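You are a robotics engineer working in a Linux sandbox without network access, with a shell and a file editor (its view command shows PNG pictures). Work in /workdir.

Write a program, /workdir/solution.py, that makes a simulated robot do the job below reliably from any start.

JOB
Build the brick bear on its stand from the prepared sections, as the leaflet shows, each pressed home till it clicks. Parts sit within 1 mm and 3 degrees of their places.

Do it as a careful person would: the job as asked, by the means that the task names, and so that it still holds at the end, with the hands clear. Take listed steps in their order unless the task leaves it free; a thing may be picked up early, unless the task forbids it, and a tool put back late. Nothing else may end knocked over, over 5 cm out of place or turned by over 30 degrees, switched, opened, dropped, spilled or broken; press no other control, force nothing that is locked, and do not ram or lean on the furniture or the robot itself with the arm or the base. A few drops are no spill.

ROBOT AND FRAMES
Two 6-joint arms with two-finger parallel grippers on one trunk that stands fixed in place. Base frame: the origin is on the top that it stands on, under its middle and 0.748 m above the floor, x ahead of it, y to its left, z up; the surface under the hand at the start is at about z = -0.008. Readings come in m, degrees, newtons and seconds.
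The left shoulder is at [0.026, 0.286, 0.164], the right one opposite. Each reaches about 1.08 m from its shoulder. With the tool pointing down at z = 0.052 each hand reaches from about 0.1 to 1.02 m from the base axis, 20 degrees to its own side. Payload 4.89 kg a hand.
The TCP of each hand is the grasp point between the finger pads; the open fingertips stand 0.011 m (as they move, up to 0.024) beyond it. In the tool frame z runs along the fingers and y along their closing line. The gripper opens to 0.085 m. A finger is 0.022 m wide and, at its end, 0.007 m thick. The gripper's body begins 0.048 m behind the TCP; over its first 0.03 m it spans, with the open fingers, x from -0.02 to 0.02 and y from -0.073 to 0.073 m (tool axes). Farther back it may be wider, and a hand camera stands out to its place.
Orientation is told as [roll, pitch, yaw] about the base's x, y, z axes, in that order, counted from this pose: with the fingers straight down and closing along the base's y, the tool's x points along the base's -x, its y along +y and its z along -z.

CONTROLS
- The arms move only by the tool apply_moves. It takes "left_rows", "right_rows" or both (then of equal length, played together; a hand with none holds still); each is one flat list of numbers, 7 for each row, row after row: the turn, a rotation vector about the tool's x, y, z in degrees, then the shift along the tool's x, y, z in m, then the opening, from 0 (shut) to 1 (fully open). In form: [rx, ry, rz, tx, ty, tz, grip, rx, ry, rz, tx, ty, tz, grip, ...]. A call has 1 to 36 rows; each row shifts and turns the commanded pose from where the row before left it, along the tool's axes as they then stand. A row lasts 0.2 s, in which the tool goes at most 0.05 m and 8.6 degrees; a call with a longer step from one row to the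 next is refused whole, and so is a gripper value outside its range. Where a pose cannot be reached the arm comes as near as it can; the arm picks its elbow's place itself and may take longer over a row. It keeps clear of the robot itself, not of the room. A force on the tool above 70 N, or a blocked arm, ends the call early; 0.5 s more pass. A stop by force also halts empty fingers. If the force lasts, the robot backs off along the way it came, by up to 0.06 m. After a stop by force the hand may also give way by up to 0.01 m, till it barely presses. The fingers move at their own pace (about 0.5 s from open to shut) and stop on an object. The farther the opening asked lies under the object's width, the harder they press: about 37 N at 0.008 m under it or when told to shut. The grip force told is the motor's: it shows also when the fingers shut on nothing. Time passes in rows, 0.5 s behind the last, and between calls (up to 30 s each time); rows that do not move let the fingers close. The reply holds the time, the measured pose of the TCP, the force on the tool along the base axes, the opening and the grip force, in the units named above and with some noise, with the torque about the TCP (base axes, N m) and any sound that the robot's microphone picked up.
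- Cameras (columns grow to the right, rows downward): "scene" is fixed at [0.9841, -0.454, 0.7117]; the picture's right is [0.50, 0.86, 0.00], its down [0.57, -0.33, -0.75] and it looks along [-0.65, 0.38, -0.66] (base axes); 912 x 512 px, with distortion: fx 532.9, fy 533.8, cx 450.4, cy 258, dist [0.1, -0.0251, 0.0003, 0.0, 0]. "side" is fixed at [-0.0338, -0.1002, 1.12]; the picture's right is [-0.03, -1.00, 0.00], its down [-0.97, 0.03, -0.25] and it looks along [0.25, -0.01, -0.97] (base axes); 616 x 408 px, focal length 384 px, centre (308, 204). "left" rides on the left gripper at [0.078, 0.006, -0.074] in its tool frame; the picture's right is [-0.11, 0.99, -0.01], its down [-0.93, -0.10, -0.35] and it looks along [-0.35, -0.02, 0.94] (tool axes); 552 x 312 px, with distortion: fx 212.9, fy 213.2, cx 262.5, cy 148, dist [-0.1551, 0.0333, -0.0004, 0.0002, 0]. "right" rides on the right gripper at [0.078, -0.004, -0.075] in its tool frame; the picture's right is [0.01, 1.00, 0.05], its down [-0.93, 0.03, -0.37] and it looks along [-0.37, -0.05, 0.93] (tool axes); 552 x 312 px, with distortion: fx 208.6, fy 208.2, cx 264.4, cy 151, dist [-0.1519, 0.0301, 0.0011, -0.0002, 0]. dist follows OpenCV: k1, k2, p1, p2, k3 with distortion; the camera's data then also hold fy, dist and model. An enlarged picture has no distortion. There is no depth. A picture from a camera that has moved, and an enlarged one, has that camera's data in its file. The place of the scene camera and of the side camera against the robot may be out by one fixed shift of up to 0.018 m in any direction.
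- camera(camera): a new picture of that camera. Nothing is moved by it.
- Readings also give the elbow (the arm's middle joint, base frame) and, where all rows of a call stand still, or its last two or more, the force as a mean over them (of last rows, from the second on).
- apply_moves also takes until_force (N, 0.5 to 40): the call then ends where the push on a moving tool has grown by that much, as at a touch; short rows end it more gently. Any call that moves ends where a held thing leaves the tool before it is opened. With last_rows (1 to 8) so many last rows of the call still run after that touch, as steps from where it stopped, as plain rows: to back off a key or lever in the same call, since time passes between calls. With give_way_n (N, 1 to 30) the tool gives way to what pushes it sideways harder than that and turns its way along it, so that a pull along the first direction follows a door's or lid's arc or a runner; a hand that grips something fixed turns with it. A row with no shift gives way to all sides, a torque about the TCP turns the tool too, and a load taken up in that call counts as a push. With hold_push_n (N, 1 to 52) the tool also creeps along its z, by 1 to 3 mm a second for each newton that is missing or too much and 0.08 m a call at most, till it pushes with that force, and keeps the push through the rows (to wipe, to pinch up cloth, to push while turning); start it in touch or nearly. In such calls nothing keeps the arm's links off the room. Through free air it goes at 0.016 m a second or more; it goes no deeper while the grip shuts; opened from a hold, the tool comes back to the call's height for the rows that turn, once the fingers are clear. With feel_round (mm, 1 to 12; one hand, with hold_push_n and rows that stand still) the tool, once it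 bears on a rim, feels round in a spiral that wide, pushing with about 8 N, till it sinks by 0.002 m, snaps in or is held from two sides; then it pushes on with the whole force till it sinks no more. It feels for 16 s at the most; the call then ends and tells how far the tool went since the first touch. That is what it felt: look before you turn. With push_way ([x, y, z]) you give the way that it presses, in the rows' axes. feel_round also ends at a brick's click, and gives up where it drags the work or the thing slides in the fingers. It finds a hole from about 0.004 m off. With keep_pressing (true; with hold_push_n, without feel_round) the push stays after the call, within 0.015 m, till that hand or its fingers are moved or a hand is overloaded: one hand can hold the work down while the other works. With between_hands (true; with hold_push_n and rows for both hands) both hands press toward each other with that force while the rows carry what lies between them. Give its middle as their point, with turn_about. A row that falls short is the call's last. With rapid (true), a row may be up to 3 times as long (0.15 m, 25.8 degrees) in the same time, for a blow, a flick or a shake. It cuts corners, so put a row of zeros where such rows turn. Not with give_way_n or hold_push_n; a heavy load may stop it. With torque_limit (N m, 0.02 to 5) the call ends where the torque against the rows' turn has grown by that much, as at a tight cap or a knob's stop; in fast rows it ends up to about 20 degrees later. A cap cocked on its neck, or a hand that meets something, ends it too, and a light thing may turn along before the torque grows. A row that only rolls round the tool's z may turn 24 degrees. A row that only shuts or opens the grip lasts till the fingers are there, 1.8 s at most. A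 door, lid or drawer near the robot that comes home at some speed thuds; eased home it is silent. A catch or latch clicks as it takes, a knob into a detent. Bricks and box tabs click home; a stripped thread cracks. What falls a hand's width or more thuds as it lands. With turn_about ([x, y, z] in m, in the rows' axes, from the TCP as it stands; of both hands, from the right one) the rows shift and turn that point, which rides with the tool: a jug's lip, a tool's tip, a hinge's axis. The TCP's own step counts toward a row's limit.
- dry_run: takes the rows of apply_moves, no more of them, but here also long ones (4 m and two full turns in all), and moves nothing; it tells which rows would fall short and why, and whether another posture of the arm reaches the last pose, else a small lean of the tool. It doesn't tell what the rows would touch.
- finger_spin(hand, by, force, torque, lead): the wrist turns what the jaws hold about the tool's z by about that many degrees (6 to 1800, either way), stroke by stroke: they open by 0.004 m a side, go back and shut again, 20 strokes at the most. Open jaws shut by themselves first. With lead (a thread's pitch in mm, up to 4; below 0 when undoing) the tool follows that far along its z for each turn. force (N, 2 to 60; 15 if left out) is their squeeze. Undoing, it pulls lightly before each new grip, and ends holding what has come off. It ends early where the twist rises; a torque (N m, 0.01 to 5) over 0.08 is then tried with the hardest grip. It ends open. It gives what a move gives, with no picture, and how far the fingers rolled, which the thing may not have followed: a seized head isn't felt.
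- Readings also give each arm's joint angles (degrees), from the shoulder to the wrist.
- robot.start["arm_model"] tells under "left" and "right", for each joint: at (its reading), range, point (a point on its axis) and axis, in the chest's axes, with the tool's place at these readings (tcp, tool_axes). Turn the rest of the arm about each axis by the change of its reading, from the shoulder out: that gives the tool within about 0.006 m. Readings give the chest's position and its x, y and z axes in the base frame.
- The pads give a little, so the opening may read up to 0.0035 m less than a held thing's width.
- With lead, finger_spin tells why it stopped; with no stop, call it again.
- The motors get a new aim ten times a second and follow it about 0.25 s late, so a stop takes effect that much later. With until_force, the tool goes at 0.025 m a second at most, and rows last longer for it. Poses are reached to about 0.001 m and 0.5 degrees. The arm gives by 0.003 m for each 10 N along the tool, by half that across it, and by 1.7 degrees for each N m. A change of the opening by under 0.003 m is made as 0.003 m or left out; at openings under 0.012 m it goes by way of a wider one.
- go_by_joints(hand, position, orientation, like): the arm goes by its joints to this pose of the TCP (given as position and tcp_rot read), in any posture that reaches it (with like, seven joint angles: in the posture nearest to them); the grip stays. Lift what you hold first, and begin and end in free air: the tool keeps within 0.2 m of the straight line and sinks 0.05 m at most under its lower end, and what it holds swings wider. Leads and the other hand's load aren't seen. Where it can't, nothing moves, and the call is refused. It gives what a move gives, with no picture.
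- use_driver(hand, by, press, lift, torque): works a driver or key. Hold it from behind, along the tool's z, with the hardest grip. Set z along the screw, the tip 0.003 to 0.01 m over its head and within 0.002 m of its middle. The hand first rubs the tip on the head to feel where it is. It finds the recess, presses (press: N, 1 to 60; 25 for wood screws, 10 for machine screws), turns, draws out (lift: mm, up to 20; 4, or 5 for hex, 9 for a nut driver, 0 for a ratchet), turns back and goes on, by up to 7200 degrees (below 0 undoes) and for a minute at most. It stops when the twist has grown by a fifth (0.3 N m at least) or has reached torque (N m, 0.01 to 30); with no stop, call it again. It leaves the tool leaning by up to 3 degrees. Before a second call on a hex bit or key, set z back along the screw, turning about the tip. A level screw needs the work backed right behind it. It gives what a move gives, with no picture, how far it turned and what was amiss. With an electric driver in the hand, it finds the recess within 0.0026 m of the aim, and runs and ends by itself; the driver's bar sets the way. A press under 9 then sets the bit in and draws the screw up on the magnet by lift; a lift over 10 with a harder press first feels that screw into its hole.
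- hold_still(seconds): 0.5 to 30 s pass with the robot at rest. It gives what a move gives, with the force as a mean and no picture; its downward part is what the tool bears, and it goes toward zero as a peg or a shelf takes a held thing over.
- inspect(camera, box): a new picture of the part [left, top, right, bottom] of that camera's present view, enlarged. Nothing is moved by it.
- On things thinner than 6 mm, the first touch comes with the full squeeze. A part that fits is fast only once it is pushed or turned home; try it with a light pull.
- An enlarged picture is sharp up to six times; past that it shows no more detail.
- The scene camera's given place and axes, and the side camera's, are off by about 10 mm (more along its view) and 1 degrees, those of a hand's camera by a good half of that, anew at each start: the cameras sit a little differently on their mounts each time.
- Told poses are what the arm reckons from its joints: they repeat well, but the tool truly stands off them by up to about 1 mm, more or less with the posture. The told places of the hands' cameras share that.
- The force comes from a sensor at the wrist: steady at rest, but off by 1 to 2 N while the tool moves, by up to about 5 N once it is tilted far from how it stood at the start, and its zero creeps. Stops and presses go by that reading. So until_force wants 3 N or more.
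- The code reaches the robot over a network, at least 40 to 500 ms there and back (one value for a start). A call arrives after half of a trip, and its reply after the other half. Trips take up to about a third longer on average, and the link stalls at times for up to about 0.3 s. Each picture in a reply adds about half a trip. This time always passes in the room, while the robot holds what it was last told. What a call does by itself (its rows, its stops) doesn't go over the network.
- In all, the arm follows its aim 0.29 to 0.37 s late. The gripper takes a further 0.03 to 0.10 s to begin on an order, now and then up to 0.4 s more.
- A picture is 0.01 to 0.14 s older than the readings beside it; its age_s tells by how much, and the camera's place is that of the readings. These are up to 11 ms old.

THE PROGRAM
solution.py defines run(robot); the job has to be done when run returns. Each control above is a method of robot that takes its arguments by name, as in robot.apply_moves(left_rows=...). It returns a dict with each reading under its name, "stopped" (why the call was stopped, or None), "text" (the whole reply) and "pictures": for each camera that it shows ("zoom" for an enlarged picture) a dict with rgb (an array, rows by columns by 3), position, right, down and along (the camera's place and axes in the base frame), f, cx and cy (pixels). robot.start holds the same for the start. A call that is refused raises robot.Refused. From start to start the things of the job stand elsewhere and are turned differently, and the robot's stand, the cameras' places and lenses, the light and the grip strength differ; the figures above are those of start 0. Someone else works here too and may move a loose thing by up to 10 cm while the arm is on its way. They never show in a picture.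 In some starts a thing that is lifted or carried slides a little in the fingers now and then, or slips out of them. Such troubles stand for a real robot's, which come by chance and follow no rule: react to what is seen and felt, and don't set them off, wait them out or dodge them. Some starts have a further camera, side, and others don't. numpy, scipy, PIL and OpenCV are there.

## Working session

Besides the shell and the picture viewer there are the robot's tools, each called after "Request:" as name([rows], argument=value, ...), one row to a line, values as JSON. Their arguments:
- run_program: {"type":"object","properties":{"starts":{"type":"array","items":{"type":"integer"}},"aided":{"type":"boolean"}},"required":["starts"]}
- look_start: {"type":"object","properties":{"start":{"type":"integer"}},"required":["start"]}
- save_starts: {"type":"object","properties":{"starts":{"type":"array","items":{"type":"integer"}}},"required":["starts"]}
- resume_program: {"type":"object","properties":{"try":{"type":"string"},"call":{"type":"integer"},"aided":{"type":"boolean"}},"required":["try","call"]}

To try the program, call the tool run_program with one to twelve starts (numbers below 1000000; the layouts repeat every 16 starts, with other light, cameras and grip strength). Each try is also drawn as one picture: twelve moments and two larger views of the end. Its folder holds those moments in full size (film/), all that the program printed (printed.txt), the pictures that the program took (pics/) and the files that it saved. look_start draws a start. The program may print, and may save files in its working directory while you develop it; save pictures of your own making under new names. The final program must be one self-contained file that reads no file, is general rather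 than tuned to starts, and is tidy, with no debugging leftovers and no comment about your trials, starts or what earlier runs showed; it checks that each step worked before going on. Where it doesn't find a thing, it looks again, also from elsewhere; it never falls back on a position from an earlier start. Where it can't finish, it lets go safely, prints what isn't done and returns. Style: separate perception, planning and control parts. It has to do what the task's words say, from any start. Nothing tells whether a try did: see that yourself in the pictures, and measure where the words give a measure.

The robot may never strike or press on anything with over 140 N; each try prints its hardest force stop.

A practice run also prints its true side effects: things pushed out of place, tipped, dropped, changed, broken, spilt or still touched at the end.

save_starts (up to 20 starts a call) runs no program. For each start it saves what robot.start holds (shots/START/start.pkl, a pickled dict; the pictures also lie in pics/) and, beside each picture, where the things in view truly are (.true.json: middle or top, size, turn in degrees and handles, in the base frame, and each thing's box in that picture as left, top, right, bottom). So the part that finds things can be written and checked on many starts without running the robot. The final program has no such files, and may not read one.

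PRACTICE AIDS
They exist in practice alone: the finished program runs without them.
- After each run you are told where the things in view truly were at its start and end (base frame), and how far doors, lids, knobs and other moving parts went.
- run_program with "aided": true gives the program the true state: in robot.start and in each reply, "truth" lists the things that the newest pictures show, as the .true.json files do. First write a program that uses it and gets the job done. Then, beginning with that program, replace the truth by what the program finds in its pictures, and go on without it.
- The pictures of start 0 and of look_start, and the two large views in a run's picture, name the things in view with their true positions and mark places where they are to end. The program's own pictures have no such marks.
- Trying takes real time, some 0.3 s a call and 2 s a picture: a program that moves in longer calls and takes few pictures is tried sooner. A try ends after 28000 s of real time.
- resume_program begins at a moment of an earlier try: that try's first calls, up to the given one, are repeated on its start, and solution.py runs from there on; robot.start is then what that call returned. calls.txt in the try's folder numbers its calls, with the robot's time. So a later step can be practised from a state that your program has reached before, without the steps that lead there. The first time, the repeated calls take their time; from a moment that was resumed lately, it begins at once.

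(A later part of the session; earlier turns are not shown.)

Request:
run_program(starts=[0,3,4,7,11,13,9,6])

```text
start 0: the program ran to its end; ended at 1892 s after 1176 calls; force stops 0; side effects: none; picture: runs/028_start0/film.png
truly, at the start (base frame, m): weighted stand middle [0.253, -0.107, 0.001], turned -91.0 degrees; brick bear boot middle [0.292, -0.001, 0.005], turned 31.0 degrees; brick bear boot middle [0.141, 0.273, 0.005], turned -129.0 degrees; brick bear leg middle [0.099, -0.002, 0.002], turned -150.0 degrees; brick bear leg middle [0.256, -0.298, 0.002], turned -48.0 degrees; brick bear hip piece middle [0.52, -0.386, 0.002], turned 130.0 degrees; brick bear chest piece middle [0.425, 0.262, 0.005], turned -111.0 degrees; brick bear scarf middle [0.186, -0.328, -0.001], turned -162.0 degrees; brick bear arm middle [0.156, -0.191, 0.011], turned -95.0 degrees; brick bear arm middle [0.412, -0.174, 0.011], turned -149.0 degrees; brick bear head middle [0.406, 0.061, 0.015], turned -105.0 degrees; brick bear ear middle [0.244, 0.053, 0.001], turned 119.0 degrees; brick bear ear middle [0.285, -0.238, 0.001], turned -129.0 degrees; brick bear hat middle [0.072, -0.263, 0.005], turned -34.0 degrees; leaflet middle [0.574, -0.025, 0.118], turned -92.0 degrees
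truly, at the end (base frame, m): weighted stand middle [0.252, -0.108, 0.001], turned -91.0 degrees; brick bear boot middle [0.245, -0.084, 0.021], turned -91.0 degrees; brick bear boot middle [0.244, -0.132, 0.021], turned -91.0 degrees; brick bear leg middle [0.252, -0.132, 0.044], turned -91.0 degrees; brick bear leg middle [0.253, -0.084, 0.044], turned -91.0 degrees; brick bear hip piece middle [0.252, -0.108, 0.063], turned -91.0 degrees; brick bear chest piece middle [0.252, -0.108, 0.085], turned -91.0 degrees; brick bear scarf middle [0.248, -0.108, 0.105], turned -91.0 degrees; brick bear arm middle [0.252, -0.148, 0.116], turned -91.0 degrees; brick bear arm middle [0.253, -0.068, 0.117], turned 89.0 degrees; brick bear head middle [0.248, -0.108, 0.133], turned -91.0 degrees; brick bear ear middle [0.253, -0.08, 0.165], turned 90.0 degrees; brick bear ear middle [0.252, -0.136, 0.165], turned -90.0 degrees; brick bear hat middle [0.252, -0.108, 0.168], turned 180.0 degrees
Setback: the scarf lies otherwise than was planned for.
Setback: the hip piece slid in the fingers.
Setback: the head lies otherwise than was planned for.
Setback: the second ear did not find its studs.
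Setback: the ear slid in the fingers.
Setback: the hat slid in the fingers.
The bear is built.

start 3: the program ran to its end; ended at 693 s after 446 calls; force stops 0; side effects: none; picture: runs/028_start3/film.png
truly, at the start (base frame, m): weighted stand middle [0.191, -0.125, 0.0], turned 169.0 degrees; brick bear boot middle [0.172, -0.21, 0.004], turned 83.0 degrees; brick bear boot middle [0.392, -0.057, 0.004], turned 53.0 degrees; brick bear leg middle [0.386, -0.204, 0.001], turned 23.0 degrees; brick bear leg middle [0.277, 0.052, 0.001], turned 12.0 degrees; brick bear hip piece middle [0.182, -0.393, 0.001], turned -173.0 degrees; brick bear chest piece middle [0.25, 0.34, 0.004], turned -100.0 degrees; brick bear scarf middle [0.436, 0.284, -0.002], turned 6.0 degrees; brick bear arm middle [0.435, -0.018, 0.01], turned 91.0 degrees; brick bear arm middle [0.369, 0.01, 0.01], turned 7.0 degrees; brick bear head middle [0.468, 0.162, 0.014], turned -71.0 degrees; brick bear ear middle [0.143, -0.3, 0.0], turned -156.0 degrees; brick bear ear middle [0.329, -0.113, 0.0], turned 111.0 degrees; brick bear hat middle [0.214, 0.034, 0.004], turned -64.0 degrees; leaflet middle [0.64, -0.125, 0.119], turned -91.0 degrees
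truly, at the end (base frame, m): weighted stand middle [0.191, -0.125, 0.0], turned 169.0 degrees; brick bear boot middle [0.169, -0.113, 0.02], turned 169.0 degrees; brick bear boot middle [0.216, -0.122, 0.02], turned 169.0 degrees; brick bear leg middle [0.167, -0.12, 0.043], turned 79.0 degrees; brick bear leg middle [0.215, -0.13, 0.043], turned 79.0 degrees; brick bear hip piece middle [0.182, -0.393, 0.001], turned -173.0 degrees; brick bear chest piece middle [0.36, 0.1, 0.004], turned -180.0 degrees; brick bear scarf middle [0.436, 0.284, -0.002], turned 6.0 degrees; brick bear arm middle [0.435, -0.018, 0.01], turned 91.0 degrees; brick bear arm middle [0.369, 0.01, 0.01], turned 7.0 degrees; brick bear head middle [0.468, 0.162, 0.014], turned -71.0 degrees; brick bear ear middle [0.207, -0.346, 0.0], turned -159.0 degrees; brick bear ear middle [0.329, -0.113, 0.0], turned 111.0 degrees; brick bear hat middle [0.214, 0.034, 0.004], turned -64.0 degrees
Setback: the hip piece is not where it was.
Setback: the fingers did not close well on the ear.
Setback: the ear is not where it was.
Setback: the boot slid in the fingers.
Setback: the hip piece lies otherwise than was planned for.
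Setback: no hand can take the hip piece to its seat.
Giving up: there were too many setbacks in a row.
Not done: hip piece, chest piece, scarf, first arm, second arm, head, first ear, second ea

start 4: the program ran to its end; ended at 1310 s after 888 calls; force stops 0; side effects: none; picture: runs/028_start4/film.png
truly, at the start (base frame, m): weighted stand middle [0.398, -0.3, 0.0], turned -174.0 degrees; brick bear boot middle [0.377, 0.142, 0.005], turned -12.0 degrees; brick bear boot middle [0.164, -0.043, 0.005], turned -134.0 degrees; brick bear leg middle [0.21, -0.223, 0.001], turned 79.0 degrees; brick bear leg middle [0.213, -0.084, 0.001], turned -163.0 degrees; brick bear hip piece middle [0.292, -0.104, 0.001], turned -40.0 degrees; brick bear chest piece middle [0.354, 0.019, 0.005], turned 14.0 degrees; brick bear scarf middle [0.277, -0.414, -0.002], turned 19.0 degrees; brick bear arm middle [0.243, 0.027, 0.01], turned 76.0 degrees; brick bear arm middle [0.405, 0.252, 0.01], turned -115.0 degrees; brick bear head middle [0.252, 0.192, 0.014], turned -26.0 degrees; brick bear ear middle [0.124, 0.292, 0.001], turned -168.0 degrees; brick bear ear middle [0.285, 0.349, 0.001], turned 54.0 degrees; brick bear hat middle [0.485, -0.025, 0.004], turned 66.0 degrees; leaflet middle [0.623, -0.036, 0.129], turned -89.0 degrees
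truly, at the end (base frame, m): weighted stand middle [0.397, -0.299, 0.0], turned -174.0 degrees; brick bear boot middle [0.372, -0.293, 0.021], turned -174.0 degrees; brick bear boot middle [0.42, -0.289, 0.021], turned -174.0 degrees; brick bear leg middle [0.421, -0.297, 0.043], turned 96.0 degrees; brick bear leg middle [0.373, -0.301, 0.043], turned -174.0 degrees; brick bear hip piece middle [0.397, -0.299, 0.062], turned -174.0 degrees; brick bear chest piece middle [0.397, -0.299, 0.085], turned -174.0 degrees; brick bear scarf middle [0.397, -0.295, 0.104], turned -174.0 degrees; brick bear arm middle [0.437, -0.295, 0.116], turned 6.0 degrees; brick bear arm middle [0.357, -0.303, 0.116], turned -174.0 degrees; brick bear head middle [0.397, -0.295, 0.133], turned -174.0 degrees; brick bear ear middle [0.425, -0.297, 0.164], turned -174.0 degrees; brick bear ear middle [0.369, -0.302, 0.164], turned 6.0 degrees; brick bear hat middle [0.397, -0.3, 0.167], turned 96.0 degrees
Setback: the scarf lies otherwise than was planned for.
Setback: the ear is not where it was.
The bear is built.

start 7: the program ran to its end; ended at 1242 s after 867 calls; force stops 0; side effects: none; picture: runs/028_start7/film.png
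truly, at the start (base frame, m): weighted stand middle [0.318, 0.004, 0.005], turned -103.0 degrees; brick bear boot middle [0.217, 0.172, 0.009], turned 62.0 degrees; brick bear boot middle [0.393, 0.238, 0.009], turned 8.0 degrees; brick bear leg middle [0.338, 0.352, 0.006], turned -145.0 degrees; brick bear leg middle [0.438, -0.152, 0.006], turned -23.0 degrees; brick bear hip piece middle [0.309, -0.29, 0.006], turned -47.0 degrees; brick bear chest piece middle [0.503, 0.141, 0.009], turned -67.0 degrees; brick bear scarf middle [0.251, -0.138, 0.003], turned 43.0 degrees; brick bear arm middle [0.256, 0.449, 0.015], turned -103.0 degrees; brick bear arm middle [0.281, 0.169, 0.015], turned 144.0 degrees; brick bear head middle [0.44, -0.036, 0.019], turned 125.0 degrees; brick bear ear middle [0.429, 0.082, 0.005], turned -3.0 degrees; brick bear ear middle [0.514, -0.276, 0.005], turned 21.0 degrees; brick bear hat middle [0.347, -0.178, 0.009], turned -81.0 degrees; leaflet middle [0.656, -0.01, 0.125], turned -93.0 degrees
truly, at the end (base frame, m): weighted stand middle [0.317, 0.004, 0.005], turned -103.0 degrees; brick bear boot middle [0.304, -0.017, 0.025], turned -103.0 degrees; brick bear boot middle [0.315, 0.029, 0.025], turned -103.0 degrees; brick bear leg middle [0.312, -0.019, 0.048], turned -103.0 degrees; brick bear leg middle [0.323, 0.028, 0.048], turned 77.0 degrees; brick bear hip piece middle [0.318, 0.004, 0.067], turned -103.0 degrees; brick bear chest piece middle [0.318, 0.004, 0.089], turned -103.0 degrees; brick bear scarf middle [0.314, 0.005, 0.109], turned -103.0 degrees; brick bear arm middle [0.326, 0.043, 0.121], turned 78.0 degrees; brick bear arm middle [0.309, -0.035, 0.121], turned -103.0 degrees; brick bear head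 middle [0.322, 0.003, 0.137], turned 78.0 degrees; brick bear ear middle [0.324, 0.031, 0.169], turned -102.0 degrees; brick bear ear middle [0.312, -0.023, 0.168], turned -102.0 degrees; brick bear hat middle [0.318, 0.004, 0.172], turned 78.0 degrees
Setback: the head lies otherwise than was planned for.
The bear is built.

start 11: the program ran to its end; ended at 1433 s after 887 calls; force stops 0; side effects: none; picture: runs/028_start11/film.png
truly, at the start (base frame, m): weighted stand middle [0.123, 0.241, 0.005], turned 162.0 degrees; brick bear boot middle [0.331, 0.077, 0.01], turned 33.0 degrees; brick bear boot middle [0.394, -0.325, 0.01], turned 31.0 degrees; brick bear leg middle [0.231, -0.011, 0.007], turned -119.0 degrees; brick bear leg middle [0.383, -0.2, 0.007], turned 101.0 degrees; brick bear hip piece middle [0.431, -0.042, 0.007], turned 79.0 degrees; brick bear chest piece middle [0.439, 0.232, 0.01], turned 2.0 degrees; brick bear scarf middle [0.3, -0.104, 0.004], turned 56.0 degrees; brick bear arm middle [0.307, -0.018, 0.016], turned 158.0 degrees; brick bear arm middle [0.244, 0.38, 0.016], turned -13.0 degrees; brick bear head middle [0.288, 0.176, 0.02], turned -14.0 degrees; brick bear ear middle [0.382, 0.307, 0.006], turned 3.0 degrees; brick bear ear middle [0.13, 0.109, 0.006], turned -163.0 degrees; brick bear hat middle [0.223, -0.132, 0.009], turned -89.0 degrees; leaflet middle [0.618, 0.067, 0.129], turned -86.0 degrees
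truly, at the end (base frame, m): weighted stand middle [0.123, 0.242, 0.005], turned 162.0 degrees; brick bear boot middle [0.149, 0.242, 0.026], turned 162.0 degrees; brick bear boot middle [0.103, 0.257, 0.026], turned 162.0 degrees; brick bear leg middle [0.146, 0.234, 0.049], turned 162.0 degrees; brick bear leg middle [0.1, 0.249, 0.049], turned 72.0 degrees; brick bear hip piece middle [0.123, 0.242, 0.068], turned 162.0 degrees; brick bear chest piece middle [0.123, 0.242, 0.09], turned 162.0 degrees; brick bear scarf middle [0.124, 0.246, 0.109], turned 162.0 degrees; brick bear arm middle [0.085, 0.254, 0.121], turned 162.0 degrees; brick bear arm middle [0.161, 0.229, 0.121], turned -18.0 degrees; brick bear head middle [0.124, 0.246, 0.138], turned 162.0 degrees; brick bear ear middle [0.097, 0.25, 0.169], turned -18.0 degrees; brick bear ear middle [0.15, 0.233, 0.169], turned -18.0 degrees; brick bear hat middle [0.123, 0.242, 0.173], turned -108.0 degrees
Setback: the boot is not where it was.
Setback: the ear slid in the fingers.
The bear is built.

start 13: the program ran to its end; ended at 1389 s after 849 calls; force stops 0; side effects: none; picture: runs/028_start13/film.png
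truly, at the start (base frame, m): weighted stand middle [0.388, -0.263, 0.006], turned -163.0 degrees; brick bear boot middle [0.242, 0.037, 0.011], turned -98.0 degrees; brick bear boot middle [0.395, 0.177, 0.011], turned 37.0 degrees; brick bear leg middle [0.037, -0.251, 0.008], turned 26.0 degrees; brick bear leg middle [0.226, -0.146, 0.008], turned -25.0 degrees; brick bear hip piece middle [0.393, 0.263, 0.008], turned -94.0 degrees; brick bear chest piece middle [0.398, -0.058, 0.011], turned 121.0 degrees; brick bear scarf middle [0.318, 0.01, 0.005], turned 125.0 degrees; brick bear arm middle [0.253, -0.396, 0.017], turned 77.0 degrees; brick bear arm middle [0.21, -0.043, 0.017], turned 120.0 degrees; brick bear head middle [0.039, 0.129, 0.021], turned 28.0 degrees; brick bear ear middle [0.152, 0.152, 0.007], turned 9.0 degrees; brick bear ear middle [0.291, 0.31, 0.007], turned 108.0 degrees; brick bear hat middle [0.215, 0.219, 0.01], turned 2.0 degrees; leaflet middle [0.569, 0.088, 0.121], turned -84.0 degrees
truly, at the end (base frame, m): weighted stand middle [0.388, -0.263, 0.006], turned -163.0 degrees; brick bear boot middle [0.409, -0.249, 0.027], turned -163.0 degrees; brick bear boot middle [0.363, -0.263, 0.027], turned -163.0 degrees; brick bear leg middle [0.411, -0.256, 0.049], turned 17.0 degrees; brick bear leg middle [0.365, -0.27, 0.049], turned -73.0 degrees; brick bear hip piece middle [0.388, -0.264, 0.069], turned -163.0 degrees; brick bear chest piece middle [0.388, -0.264, 0.091], turned -163.0 degrees; brick bear scarf middle [0.387, -0.26, 0.11], turned -163.0 degrees; brick bear arm middle [0.35, -0.275, 0.122], turned -163.0 degrees; brick bear arm middle [0.426, -0.252, 0.122], turned 17.0 degrees; brick bear head middle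 [0.321, 0.12, 0.021], turned 90.0 degrees; brick bear ear middle [0.152, 0.152, 0.007], turned 9.0 degrees; brick bear ear middle [0.291, 0.31, 0.007], turned 108.0 degrees; brick bear hat middle [0.215, 0.219, 0.01], turned 2.0 degrees
Setback: the head lies otherwise than was planned for.
Setback: the fingers did not close well on the scarf.
Setback: the scarf is not where it was.
Setback: the scarf did not go home.
Giving up: there were too many setbacks in a row.
Not done: head, first ear, second ear, hat.

start 9: the program ran to its end; ended at 1577 s after 887 calls; force stops 0; side effects: none; picture: runs/028_start9/film.png
truly, at the start (base frame, m): weighted stand middle [0.163, 0.121, 0.003], turned 76.0 degrees; brick bear boot middle [0.208, -0.027, 0.008], turned 53.0 degrees; brick bear boot middle [0.332, 0.277, 0.008], turned 4.0 degrees; brick bear leg middle [0.366, 0.151, 0.004], turned 10.0 degrees; brick bear leg middle [0.414, -0.044, 0.004], turned 23.0 degrees; brick bear hip piece middle [0.423, 0.362, 0.004], turned 74.0 degrees; brick bear chest piece middle [0.442, 0.076, 0.008], turned -92.0 degrees; brick bear scarf middle [0.215, -0.202, 0.001], turned 106.0 degrees; brick bear arm middle [0.38, 0.292, 0.013], turned -119.0 degrees; brick bear arm middle [0.152, 0.29, 0.013], turned -92.0 degrees; brick bear head middle [0.298, 0.058, 0.017], turned 173.0 degrees; brick bear ear middle [0.297, 0.141, 0.004], turned -95.0 degrees; brick bear ear middle [0.321, -0.247, 0.004], turned -86.0 degrees; brick bear hat middle [0.213, 0.34, 0.007], turned -161.0 degrees; leaflet middle [0.66, 0.03, 0.13], turned -94.0 degrees
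truly, at the end (base frame, m): weighted stand middle [0.163, 0.121, 0.003], turned 77.0 degrees; brick bear boot middle [0.165, 0.096, 0.024], turned 77.0 degrees; brick bear boot middle [0.176, 0.142, 0.024], turned 76.0 degrees; brick bear leg middle [0.169, 0.144, 0.046], turned 77.0 degrees; brick bear leg middle [0.157, 0.098, 0.046], turned 77.0 degrees; brick bear hip piece middle [0.163, 0.121, 0.065], turned 77.0 degrees; brick bear chest piece middle [0.163, 0.121, 0.088], turned 77.0 degrees; brick bear scarf middle [0.167, 0.12, 0.107], turned 77.0 degrees; brick bear arm middle [0.153, 0.082, 0.119], turned -103.0 degrees; brick bear arm middle [0.172, 0.16, 0.119], turned 76.0 degrees; brick bear head middle [0.166, 0.12, 0.136], turned 77.0 degrees; brick bear ear middle [0.156, 0.094, 0.167], turned -103.0 degrees; brick bear ear middle [0.169, 0.148, 0.167], turned 77.0 degrees; brick bear hat middle [0.162, 0.121, 0.17], turned -103.0 degrees
Setback: the head is not where it was.
The bear is built.

start 6: the program ran to its end; ended at 1413 s after 955 calls; force stops 0; side effects: none; picture: runs/028_start6/film.png
truly, at the start (base frame, m): weighted stand middle [0.335, -0.011, 0.004], turned -178.0 degrees; brick bear boot middle [0.129, 0.255, 0.008], turned -109.0 degrees; brick bear boot middle [0.48, -0.154, 0.008], turned 175.0 degrees; brick bear leg middle [0.192, -0.331, 0.005], turned -175.0 degrees; brick bear leg middle [0.393, -0.165, 0.005], turned 178.0 degrees; brick bear hip piece middle [0.411, -0.339, 0.005], turned -34.0 degrees; brick bear chest piece middle [0.492, 0.078, 0.008], turned 165.0 degrees; brick bear scarf middle [0.482, -0.011, 0.002], turned 158.0 degrees; brick bear arm middle [0.319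, 0.109, 0.014], turned 124.0 degrees; brick bear arm middle [0.189, 0.19, 0.014], turned -92.0 degrees; brick bear head middle [0.399, 0.218, 0.018], turned -178.0 degrees; brick bear ear middle [0.434, 0.404, 0.004], turned -77.0 degrees; brick bear ear middle [0.277, 0.068, 0.004], turned -154.0 degrees; brick bear hat middle [0.39, 0.324, 0.008], turned 31.0 degrees; leaflet middle [0.648, 0.097, 0.126], turned -90.0 degrees
truly, at the end (base frame, m): weighted stand middle [0.335, -0.01, 0.004], turned -178.0 degrees; brick bear boot middle [0.311, -0.003, 0.024], turned -178.0 degrees; brick bear boot middle [0.359, -0.002, 0.024], turned -178.0 degrees; brick bear leg middle [0.311, -0.011, 0.047], turned -178.0 degrees; brick bear leg middle [0.359, -0.01, 0.047], turned -178.0 degrees; brick bear hip piece middle [0.335, -0.01, 0.066], turned -178.0 degrees; brick bear chest piece middle [0.335, -0.01, 0.088], turned -178.0 degrees; brick bear scarf middle [0.335, -0.006, 0.108], turned -178.0 degrees; brick bear arm middle [0.375, -0.009, 0.12], turned 2.0 degrees; brick bear arm middle [0.295, -0.012, 0.12], turned -178.0 degrees; brick bear head middle [0.335, -0.006, 0.136], turned -178.0 degrees; brick bear ear middle [0.307, -0.011, 0.168], turned 2.0 degrees; brick bear ear middle [0.363, -0.01, 0.168], turned -178.0 degrees; brick bear hat middle [0.335, -0.01, 0.171], turned 2.0 degrees
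Setback: the head lies otherwise than was planned for.
The bear is built.
```

```bash
cd /workdir && wc -l src/*.py dev/*.py && cat dev/lg.sh && cat dev/ed.py
```

```text
   123 src/a_geom.py
   173 src/b_model.py
   239 src/c_fit.py
   191 src/d_find.py
   125 src/e_arm.py
   283 src/f_plan.py
   223 src/g_hand.py
   172 src/h_look.py
   286 src/i_build.py
    42 dev/base0.py
     8 dev/ed.py
    86 dev/lib.py
    13 dev/m.py
     5 dev/only_prep.py
     7 dev/r.py
    11 dev/show1.py
     1 dev/state019.py
    38 dev/t_col.py
    20 dev/t_fit.py
    11 dev/t_fit2.py
    20 dev/t_id.py
    19 dev/t_prep.py
    15 dev/t_q.py
    30 dev/t_search.py
    10 dev/t_survey.py
    72 dev/trace.py
     2 dev/truth7.py
    37 dev/x1.py
    63 dev/x10.py
    69 dev/x11.py
    53 dev/x12.py
    17 dev/x2.py
    14 dev/x20.py
    53 dev/x3.py
    59 dev/x4.py
    11 dev/x5.py
    62 dev/x6.py
    13 dev/x7.py
    20 dev/x8.py
    20 dev/x9.py
    52 dev/x_common.py
    11 dev/x_resume.py
    65 dev/x_seat.py
  2844 total
#!/bin/bash
# compact log view
for d in "$@"; do echo "== $d"; grep -E "GAUGE|AWKWARD|##|PICK|PUT|seatable|Traceback|cpu" $d/log.txt | grep -v "is home" | sed 's/np.float64//' | cut -c1-${W:-130}; echo "scans $(grep -c SCAN $d/log.txt)"; grep " dry " $d/log.txt | sed -E 's/^[0-9]+ dry (.) [0-9]+ row [0-9]+: /\1 /' | cut -c1-38 | sort | uniq -c | tr -s ' ' | tr '\n' ';'; echo; done
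def rep(p,*pairs):
    p='/workdir/src/'+p; s=open(p).read()
    for a,b in zip(pairs[::2],pairs[1::2]):
        if isinstance(a,tuple):
            i=s.index(a[0]); j=s.index(a[1],i); s=s[:i]+b+s[j:]
        else:
            assert s.count(a)==1,(a,s.count(a)); s=s.replace(a,b)
    open(p,'w').write(s)
```

```bash
cd /workdir && cat src/a_geom.py src/b_model.py
```

```text
"""Builds the brick bear on its stand with two arms and their hand cameras.

The file has five parts: geometry, the model of the bear, perception, planning and control.
Lengths are in metres, angles in degrees, and poses are 4 x 4 matrices in the base frame.
"""
import itertools
from dataclasses import dataclass
from functools import cached_property, lru_cache

import cv2
import numpy as np
from scipy.spatial import ConvexHull
from scipy.spatial.transform import Rotation

MM = 0.001


# ======================================================================================
# Geometry
# ======================================================================================

def frame(position=(0, 0, 0), rotation=None):
    pose = np.eye(4)
    pose[:3, 3] = position
    if rotation is not None:
        pose[:3, :3] = rotation
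    return pose


def turn(axis, angle):
    return Rotation.from_euler(axis, angle, degrees=True).as_matrix()


def from_rotvec(vector):
    return Rotation.from_rotvec(vector, degrees=True).as_matrix()


def to_rotvec(rotation):
    return Rotation.from_matrix(rotation).as_rotvec(degrees=True)


def inverse(pose):
    return frame(-pose[:3, :3].T @ pose[:3, 3], pose[:3, :3].T)


def transform(pose, points):
    return np.asarray(points) @ pose[:3, :3].T + pose[:3, 3]


def shifted(pose, shift):
    return frame(pose[:3, 3] + shift, pose[:3, :3])


def raised(pose, height):
    return shifted(pose, (0, 0, height))


def at_height(pose, height):
    return raised(pose, height - pose[2, 3])


def turned(pose, angle, axis="z"):
    """The pose, turned about one of its own axes."""
    return pose @ frame(rotation=turn(axis, angle))


def wrap(angle):
    return (angle + 180.0) % 360.0 - 180.0


def yaw_of(pose):
    return np.degrees(np.arctan2(pose[1, 0], pose[0, 0]))


def tilt_of(pose):
    return np.degrees(np.arccos(np.clip(pose[2, 2], -1, 1)))


def unit(vectors):
    return vectors / np.maximum(np.linalg.norm(vectors, axis=-1, keepdims=True), 1e-12)


def gap(a, b):
    """The distance and the angle between two poses."""
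    return np.linalg.norm(a[:3, 3] - b[:3, 3]), np.linalg.norm(to_rotvec(a[:3, :3].T @ b[:3, :3]))


def box_corners(boxes):
    """The corners of boxes that are given as (low corner, high corner)."""
    return np.array([corner for box in boxes for corner in itertools.product(*np.transpose(box))])


def box_surfaces(boxes, pace):
    """Points all over the faces of the boxes, no more than a pace apart."""
    points = []
    for box in boxes:
        lines = [np.linspace(low, high, int((high - low) / pace) + 2) for low, high in np.transpose(box)]
        grid = np.array(list(itertools.product(*lines)))
        points.append(grid[(np.isclose(grid, box[0]) | np.isclose(grid, box[1])).any(axis=1)])
    return np.vstack(points)


def grown(boxes, margin):
    return np.asarray(boxes) + [[-margin], [margin]]


def box_distance(points, low, high):
    return np.linalg.norm(np.maximum(np.maximum(low - points, points - high), 0), axis=-1)


def hidden(points, eye, solids):
    """Which of the points are hidden from the eye by one of the solids, each given as (boxes, pose)."""
    result = np.zeros(len(points), bool)
    for boxes, pose in solids:
        local = transform(inverse(pose), points)[:, None]
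        ray = transform(inverse(pose), eye) - local
        ray = np.where(np.abs(ray) < 1e-9, 1e-9, ray)
        a, b = (boxes[:, 0] - local) / ray, (boxes[:, 1] - local) / ray
        enter = np.maximum(np.minimum(a, b).max(axis=2), 0)
        leave = np.minimum(np.maximum(a, b).min(axis=2), 1)
        result |= (leave > enter).any(axis=1)
    return result


# ======================================================================================
# The bear, as the leaflet shows it
# ======================================================================================

PITCH, COURSE, STUD_HEIGHT, STUD_RADIUS = 8 * MM, 6.4 * MM, 1.7 * MM, 2.4 * MM
COLOURS = ".wrbgtnkop"  # none, white, red, blue, green, tan, brown, black, orange, pink


class Shape:
    """A solid of coloured cells. Its front faces -y and its origin lies in its underside."""

    def __init__(self, name, cells, lines, symmetry=1, bevel=0.15 * MM, studs=()):
        self.name, self.symmetry, self.sharp = name, symmetry, bevel < 0.25 * MM
        self.cells, self.lines, self.members = cells, lines, [(self, np.eye(4))]
        self.low = np.array([line[0] for line in lines])
        self.high = np.array([line[-1] for line in lines])
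        self.middle = (self.low + self.high) / 2
        self.radius = np.linalg.norm(self.high - self.low) / 2
        self.boxes = self._boxes()
        self.corners = np.unique(box_corners(self.boxes), axis=0)
        self.faces, self.face_normals, self.face_colours = map(np.array, zip(*self._faces(studs)))
        points, self.tangents, self.sides, self.side_colours, self.convex = map(
            np.array, zip(*self._edges(), *self._stud_rims(studs)))
        outward = self.sides.sum(axis=1)
        self.points = points - outward * np.where(self.convex, bevel, 0.0)[:, None]
        self.probes = points + 0.2 * MM * outward

    @classmethod
    def of_bricks(cls, name, courses, back, symmetry=1):
        """Courses run from the bottom up and their rows from the back (at y = back studs) to the front."""
        cells = np.array([[[COLOURS.index(c) for c in row] for row in course.split()[::-1]]
                          for course in courses]).T
        nx, ny, nz = cells.shape
        lines = [(np.arange(nx + 1) - nx / 2) * PITCH, (np.arange(ny + 1) - ny + back) * PITCH,
                 np.arange(nz + 1) * COURSE]
        return cls(name, cells, lines, symmetry)

    def _colour(self, index):
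        inside = all(0 <= i < n for i, n in zip(index, self.cells.shape))
        return self.cells[tuple(index)] if inside else 0

    def _node(self, index):
        return np.array([line[i] for line, i in zip(self.lines, index)])

    def _boxes(self):
        left, boxes = self.cells > 0, []
        while left.any():
            low = np.argwhere(left)[0]
            high = low + 1
            for axis in (2, 1, 0):
                while high[axis] < left.shape[axis]:
                    high[axis] += 1
                    if not self.cells[tuple(map(slice, low, high))].all():
                        high[axis] -= 1
                        break
            left[tuple(map(slice, low, high))] = False
            boxes.append((self._node(low), self._node(high)))
        return np.array(boxes)

    def _faces(self, studs):
        step = np.eye(3, dtype=int)
        for index, axis, sign in itertools.product(np.argwhere(self.cells), range(3), (-1, 1)):
            if not self._colour(index + sign * step[axis]):
                base, u, v = index + (sign > 0) * step[axis], step[axis - 1], step[axis - 2]
                yield [self._node(base + d) for d in (0, u, u + v, v)], sign * step[axis], self._colour(index)
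        for stud in studs:
            square = np.array([(-1, -1, 0), (1, -1, 0), (1, 1, 0), (-1, 1, 0)]) * 0.9 * STUD_RADIUS
            yield stud + square, step[2], COLOURS.index("o")

    def _edges(self):
        """Points on every crease and colour border, with the two faces that meet there."""
        step = np.eye(3, dtype=int)
        for axis in range(3):
            u, v = step[axis - 1], step[axis - 2]
            ring = [0 * u, -u, -u - v, -v]
            for node in map(np.array, np.ndindex(*(self.cells.shape + u + v))):
                colours = [self._colour(node + d) for d in ring]
                faces = [(ring[j % 4] - ring[i], colours[i]) for i in range(4) for j in (i - 1, i + 1)
                         if colours[i] and not colours[j % 4]]
                if len(faces) != 2:
                    continue
                normals, face_colours = zip(*faces)
                if (normals[0] == normals[1]).all() and face_colours[0] == face_colours[1]:
                    continue
                a, b = self._node(node), self._node(node + step[axis])
                count = int(np.linalg.norm(b - a) / (2.6 * MM))
                for k in range(count):
                    yield (a + (b - a) * (k + 0.5) / count, step[axis], normals, face_colours,
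                           np.count_nonzero(colours) == 1)

    @staticmethod
    def _stud_rims(studs):
        for stud, angle in itertools.product(studs, range(0, 360, 45)):
            radial, tangent, up = turn("z", angle).T
            yield stud + STUD_RADIUS * radial, tangent, (up, up), (COLOURS.index("o"), COLOURS.index("w")), False


class Assembly:
    """Shapes that are joined, each with its place. It can be looked for like a single shape."""
    name, symmetry = "bear", 1

    def __init__(self, members):
        self.members = members
        self.corners = np.vstack([transform(place, shape.corners) for shape, place in members])
        self.faces = np.vstack([transform(place, shape.faces) for shape, place in members])
        self.face_normals = np.vstack([shape.face_normals @ place[:3, :3].T for shape, place in members])
        self.face_colours = np.concatenate([shape.face_colours for shape, _ in members])
        self.boxes = np.vstack([np.sort(transform(place, shape.boxes), axis=1) for shape, place in members])
        self.low, self.high = self.corners.min(axis=0), self.corners.max(axis=0)
        self.middle = (self.low + self.high) / 2


def rounded(colour, width, depth, front=None):
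    """A course without its four corner cells, with a front row of its own if one is given."""
    end = "." + colour * (width - 2) + "."
    return " ".join([end] + [colour * width] * (depth - 2) + [front or end])


def make_stand():
    cells = np.full((3, 3, 1), COLOURS.index("w"))
    cells[1, 1, 0] = COLOURS.index("r")
    lines = [np.array(line) * MM for line in ((-64, -24, 24, 64), (-48, -46, -38, 48), (0, 16))]
    studs = [np.array((x, y, 16.8)) * MM for x in (-28, -20, 20, 28) for y in (-4, 4)]
    return Shape("stand", cells, lines, bevel=0.35 * MM, studs=studs)


STAND = make_stand()
BOOT = Shape.of_bricks("boot", ["wwww " * 5 + ".ww.", "rrrr " * 5 + ".rr.",
                                "rrrr " * 4 + "rwwr ....", "rrrr " * 4 + ".... ...."], back=2)
LEG = Shape.of_bricks("leg", [rounded("b", 4, 4)] * 3, back=2, symmetry=4)
HIP = Shape.of_bricks("hip piece", [rounded("b", 10, 6)] * 2 + [rounded("k", 10, 6, ".kkkookkk.")], back=3)
CHEST = Shape.of_bricks("chest piece", [rounded("r", 10, 6), rounded("r", 10, 6, ".rrrwwrrr.")] * 2, back=3)
SCARF = Shape.of_bricks("scarf", [rounded("g", 6, 6) + " ...gg.", rounded("g", 6, 6) + " ......"], back=3)
ARM = Shape.of_bricks("arm", ["rrrr rrrr"] * 2 + ["..rr ..rr"] * 2 + ["..ww ..ww", "..tt ..tt"], back=1)
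HEAD = Shape.of_bricks("head", ["..tttt.. " + ".tttttt. " * 4 + "..tttt.. ........",
                                rounded("t", 8, 6, ".twwwwt.") + " ........",
                                rounded("t", 8, 6, ".twwwwt.") + " ...ww...",
                                rounded("t", 8, 6) + " ...kk...",
                                rounded("t", 8, 6, ".tkttkt.") + " ........",
                                rounded("t", 8, 6) + " ........",
                                "........ " + rounded("t", 8, 4) + " ........ ........"], back=3)
EAR = Shape.of_bricks("ear", ["nnn nnn", "npn npn", "nnn nnn"], back=1, symmetry=2)
HAT = Shape.of_bricks("hat", ["wwww " * 4, "rrrr " * 4, rounded("r", 4, 4), ".... .ww. .ww. ...."],
                      back=2, symmetry=4)


@dataclass(eq=False)
class Step:
    """One section and its place on the stand."""
    name: str
    shape: Shape
    place: np.ndarray


def step(name, shape, studs_right, course, yaw=0):
    return Step(name, shape, frame((studs_right * PITCH, 0, STAND.high[2] + course * COURSE), turn("z", yaw)))


STEPS = [step("first boot", BOOT, -3, 0), step("second boot", BOOT, 3, 0),
         step("first leg", LEG, -3, 4), step("second leg", LEG, 3, 4),
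         step("hip piece", HIP, 0, 7), step("chest piece", CHEST, 0, 10), step("scarf", SCARF, 0, 14),
         step("first arm", ARM, -5, 14, 180), step("second arm", ARM, 5, 14),
         step("head", HEAD, 0, 16),
         step("first ear", EAR, -3.5, 23, 180), step("second ear", EAR, 3.5, 23),
         step("hat", HAT, 0, 23)]
TWO_FACED = (HIP, CHEST, HEAD)


def bear_after(count):
    """The stand with the sections of the first steps on it."""
    return Assembly(STAND.members + [(step.shape, step.place) for step in STEPS[:count]])
```

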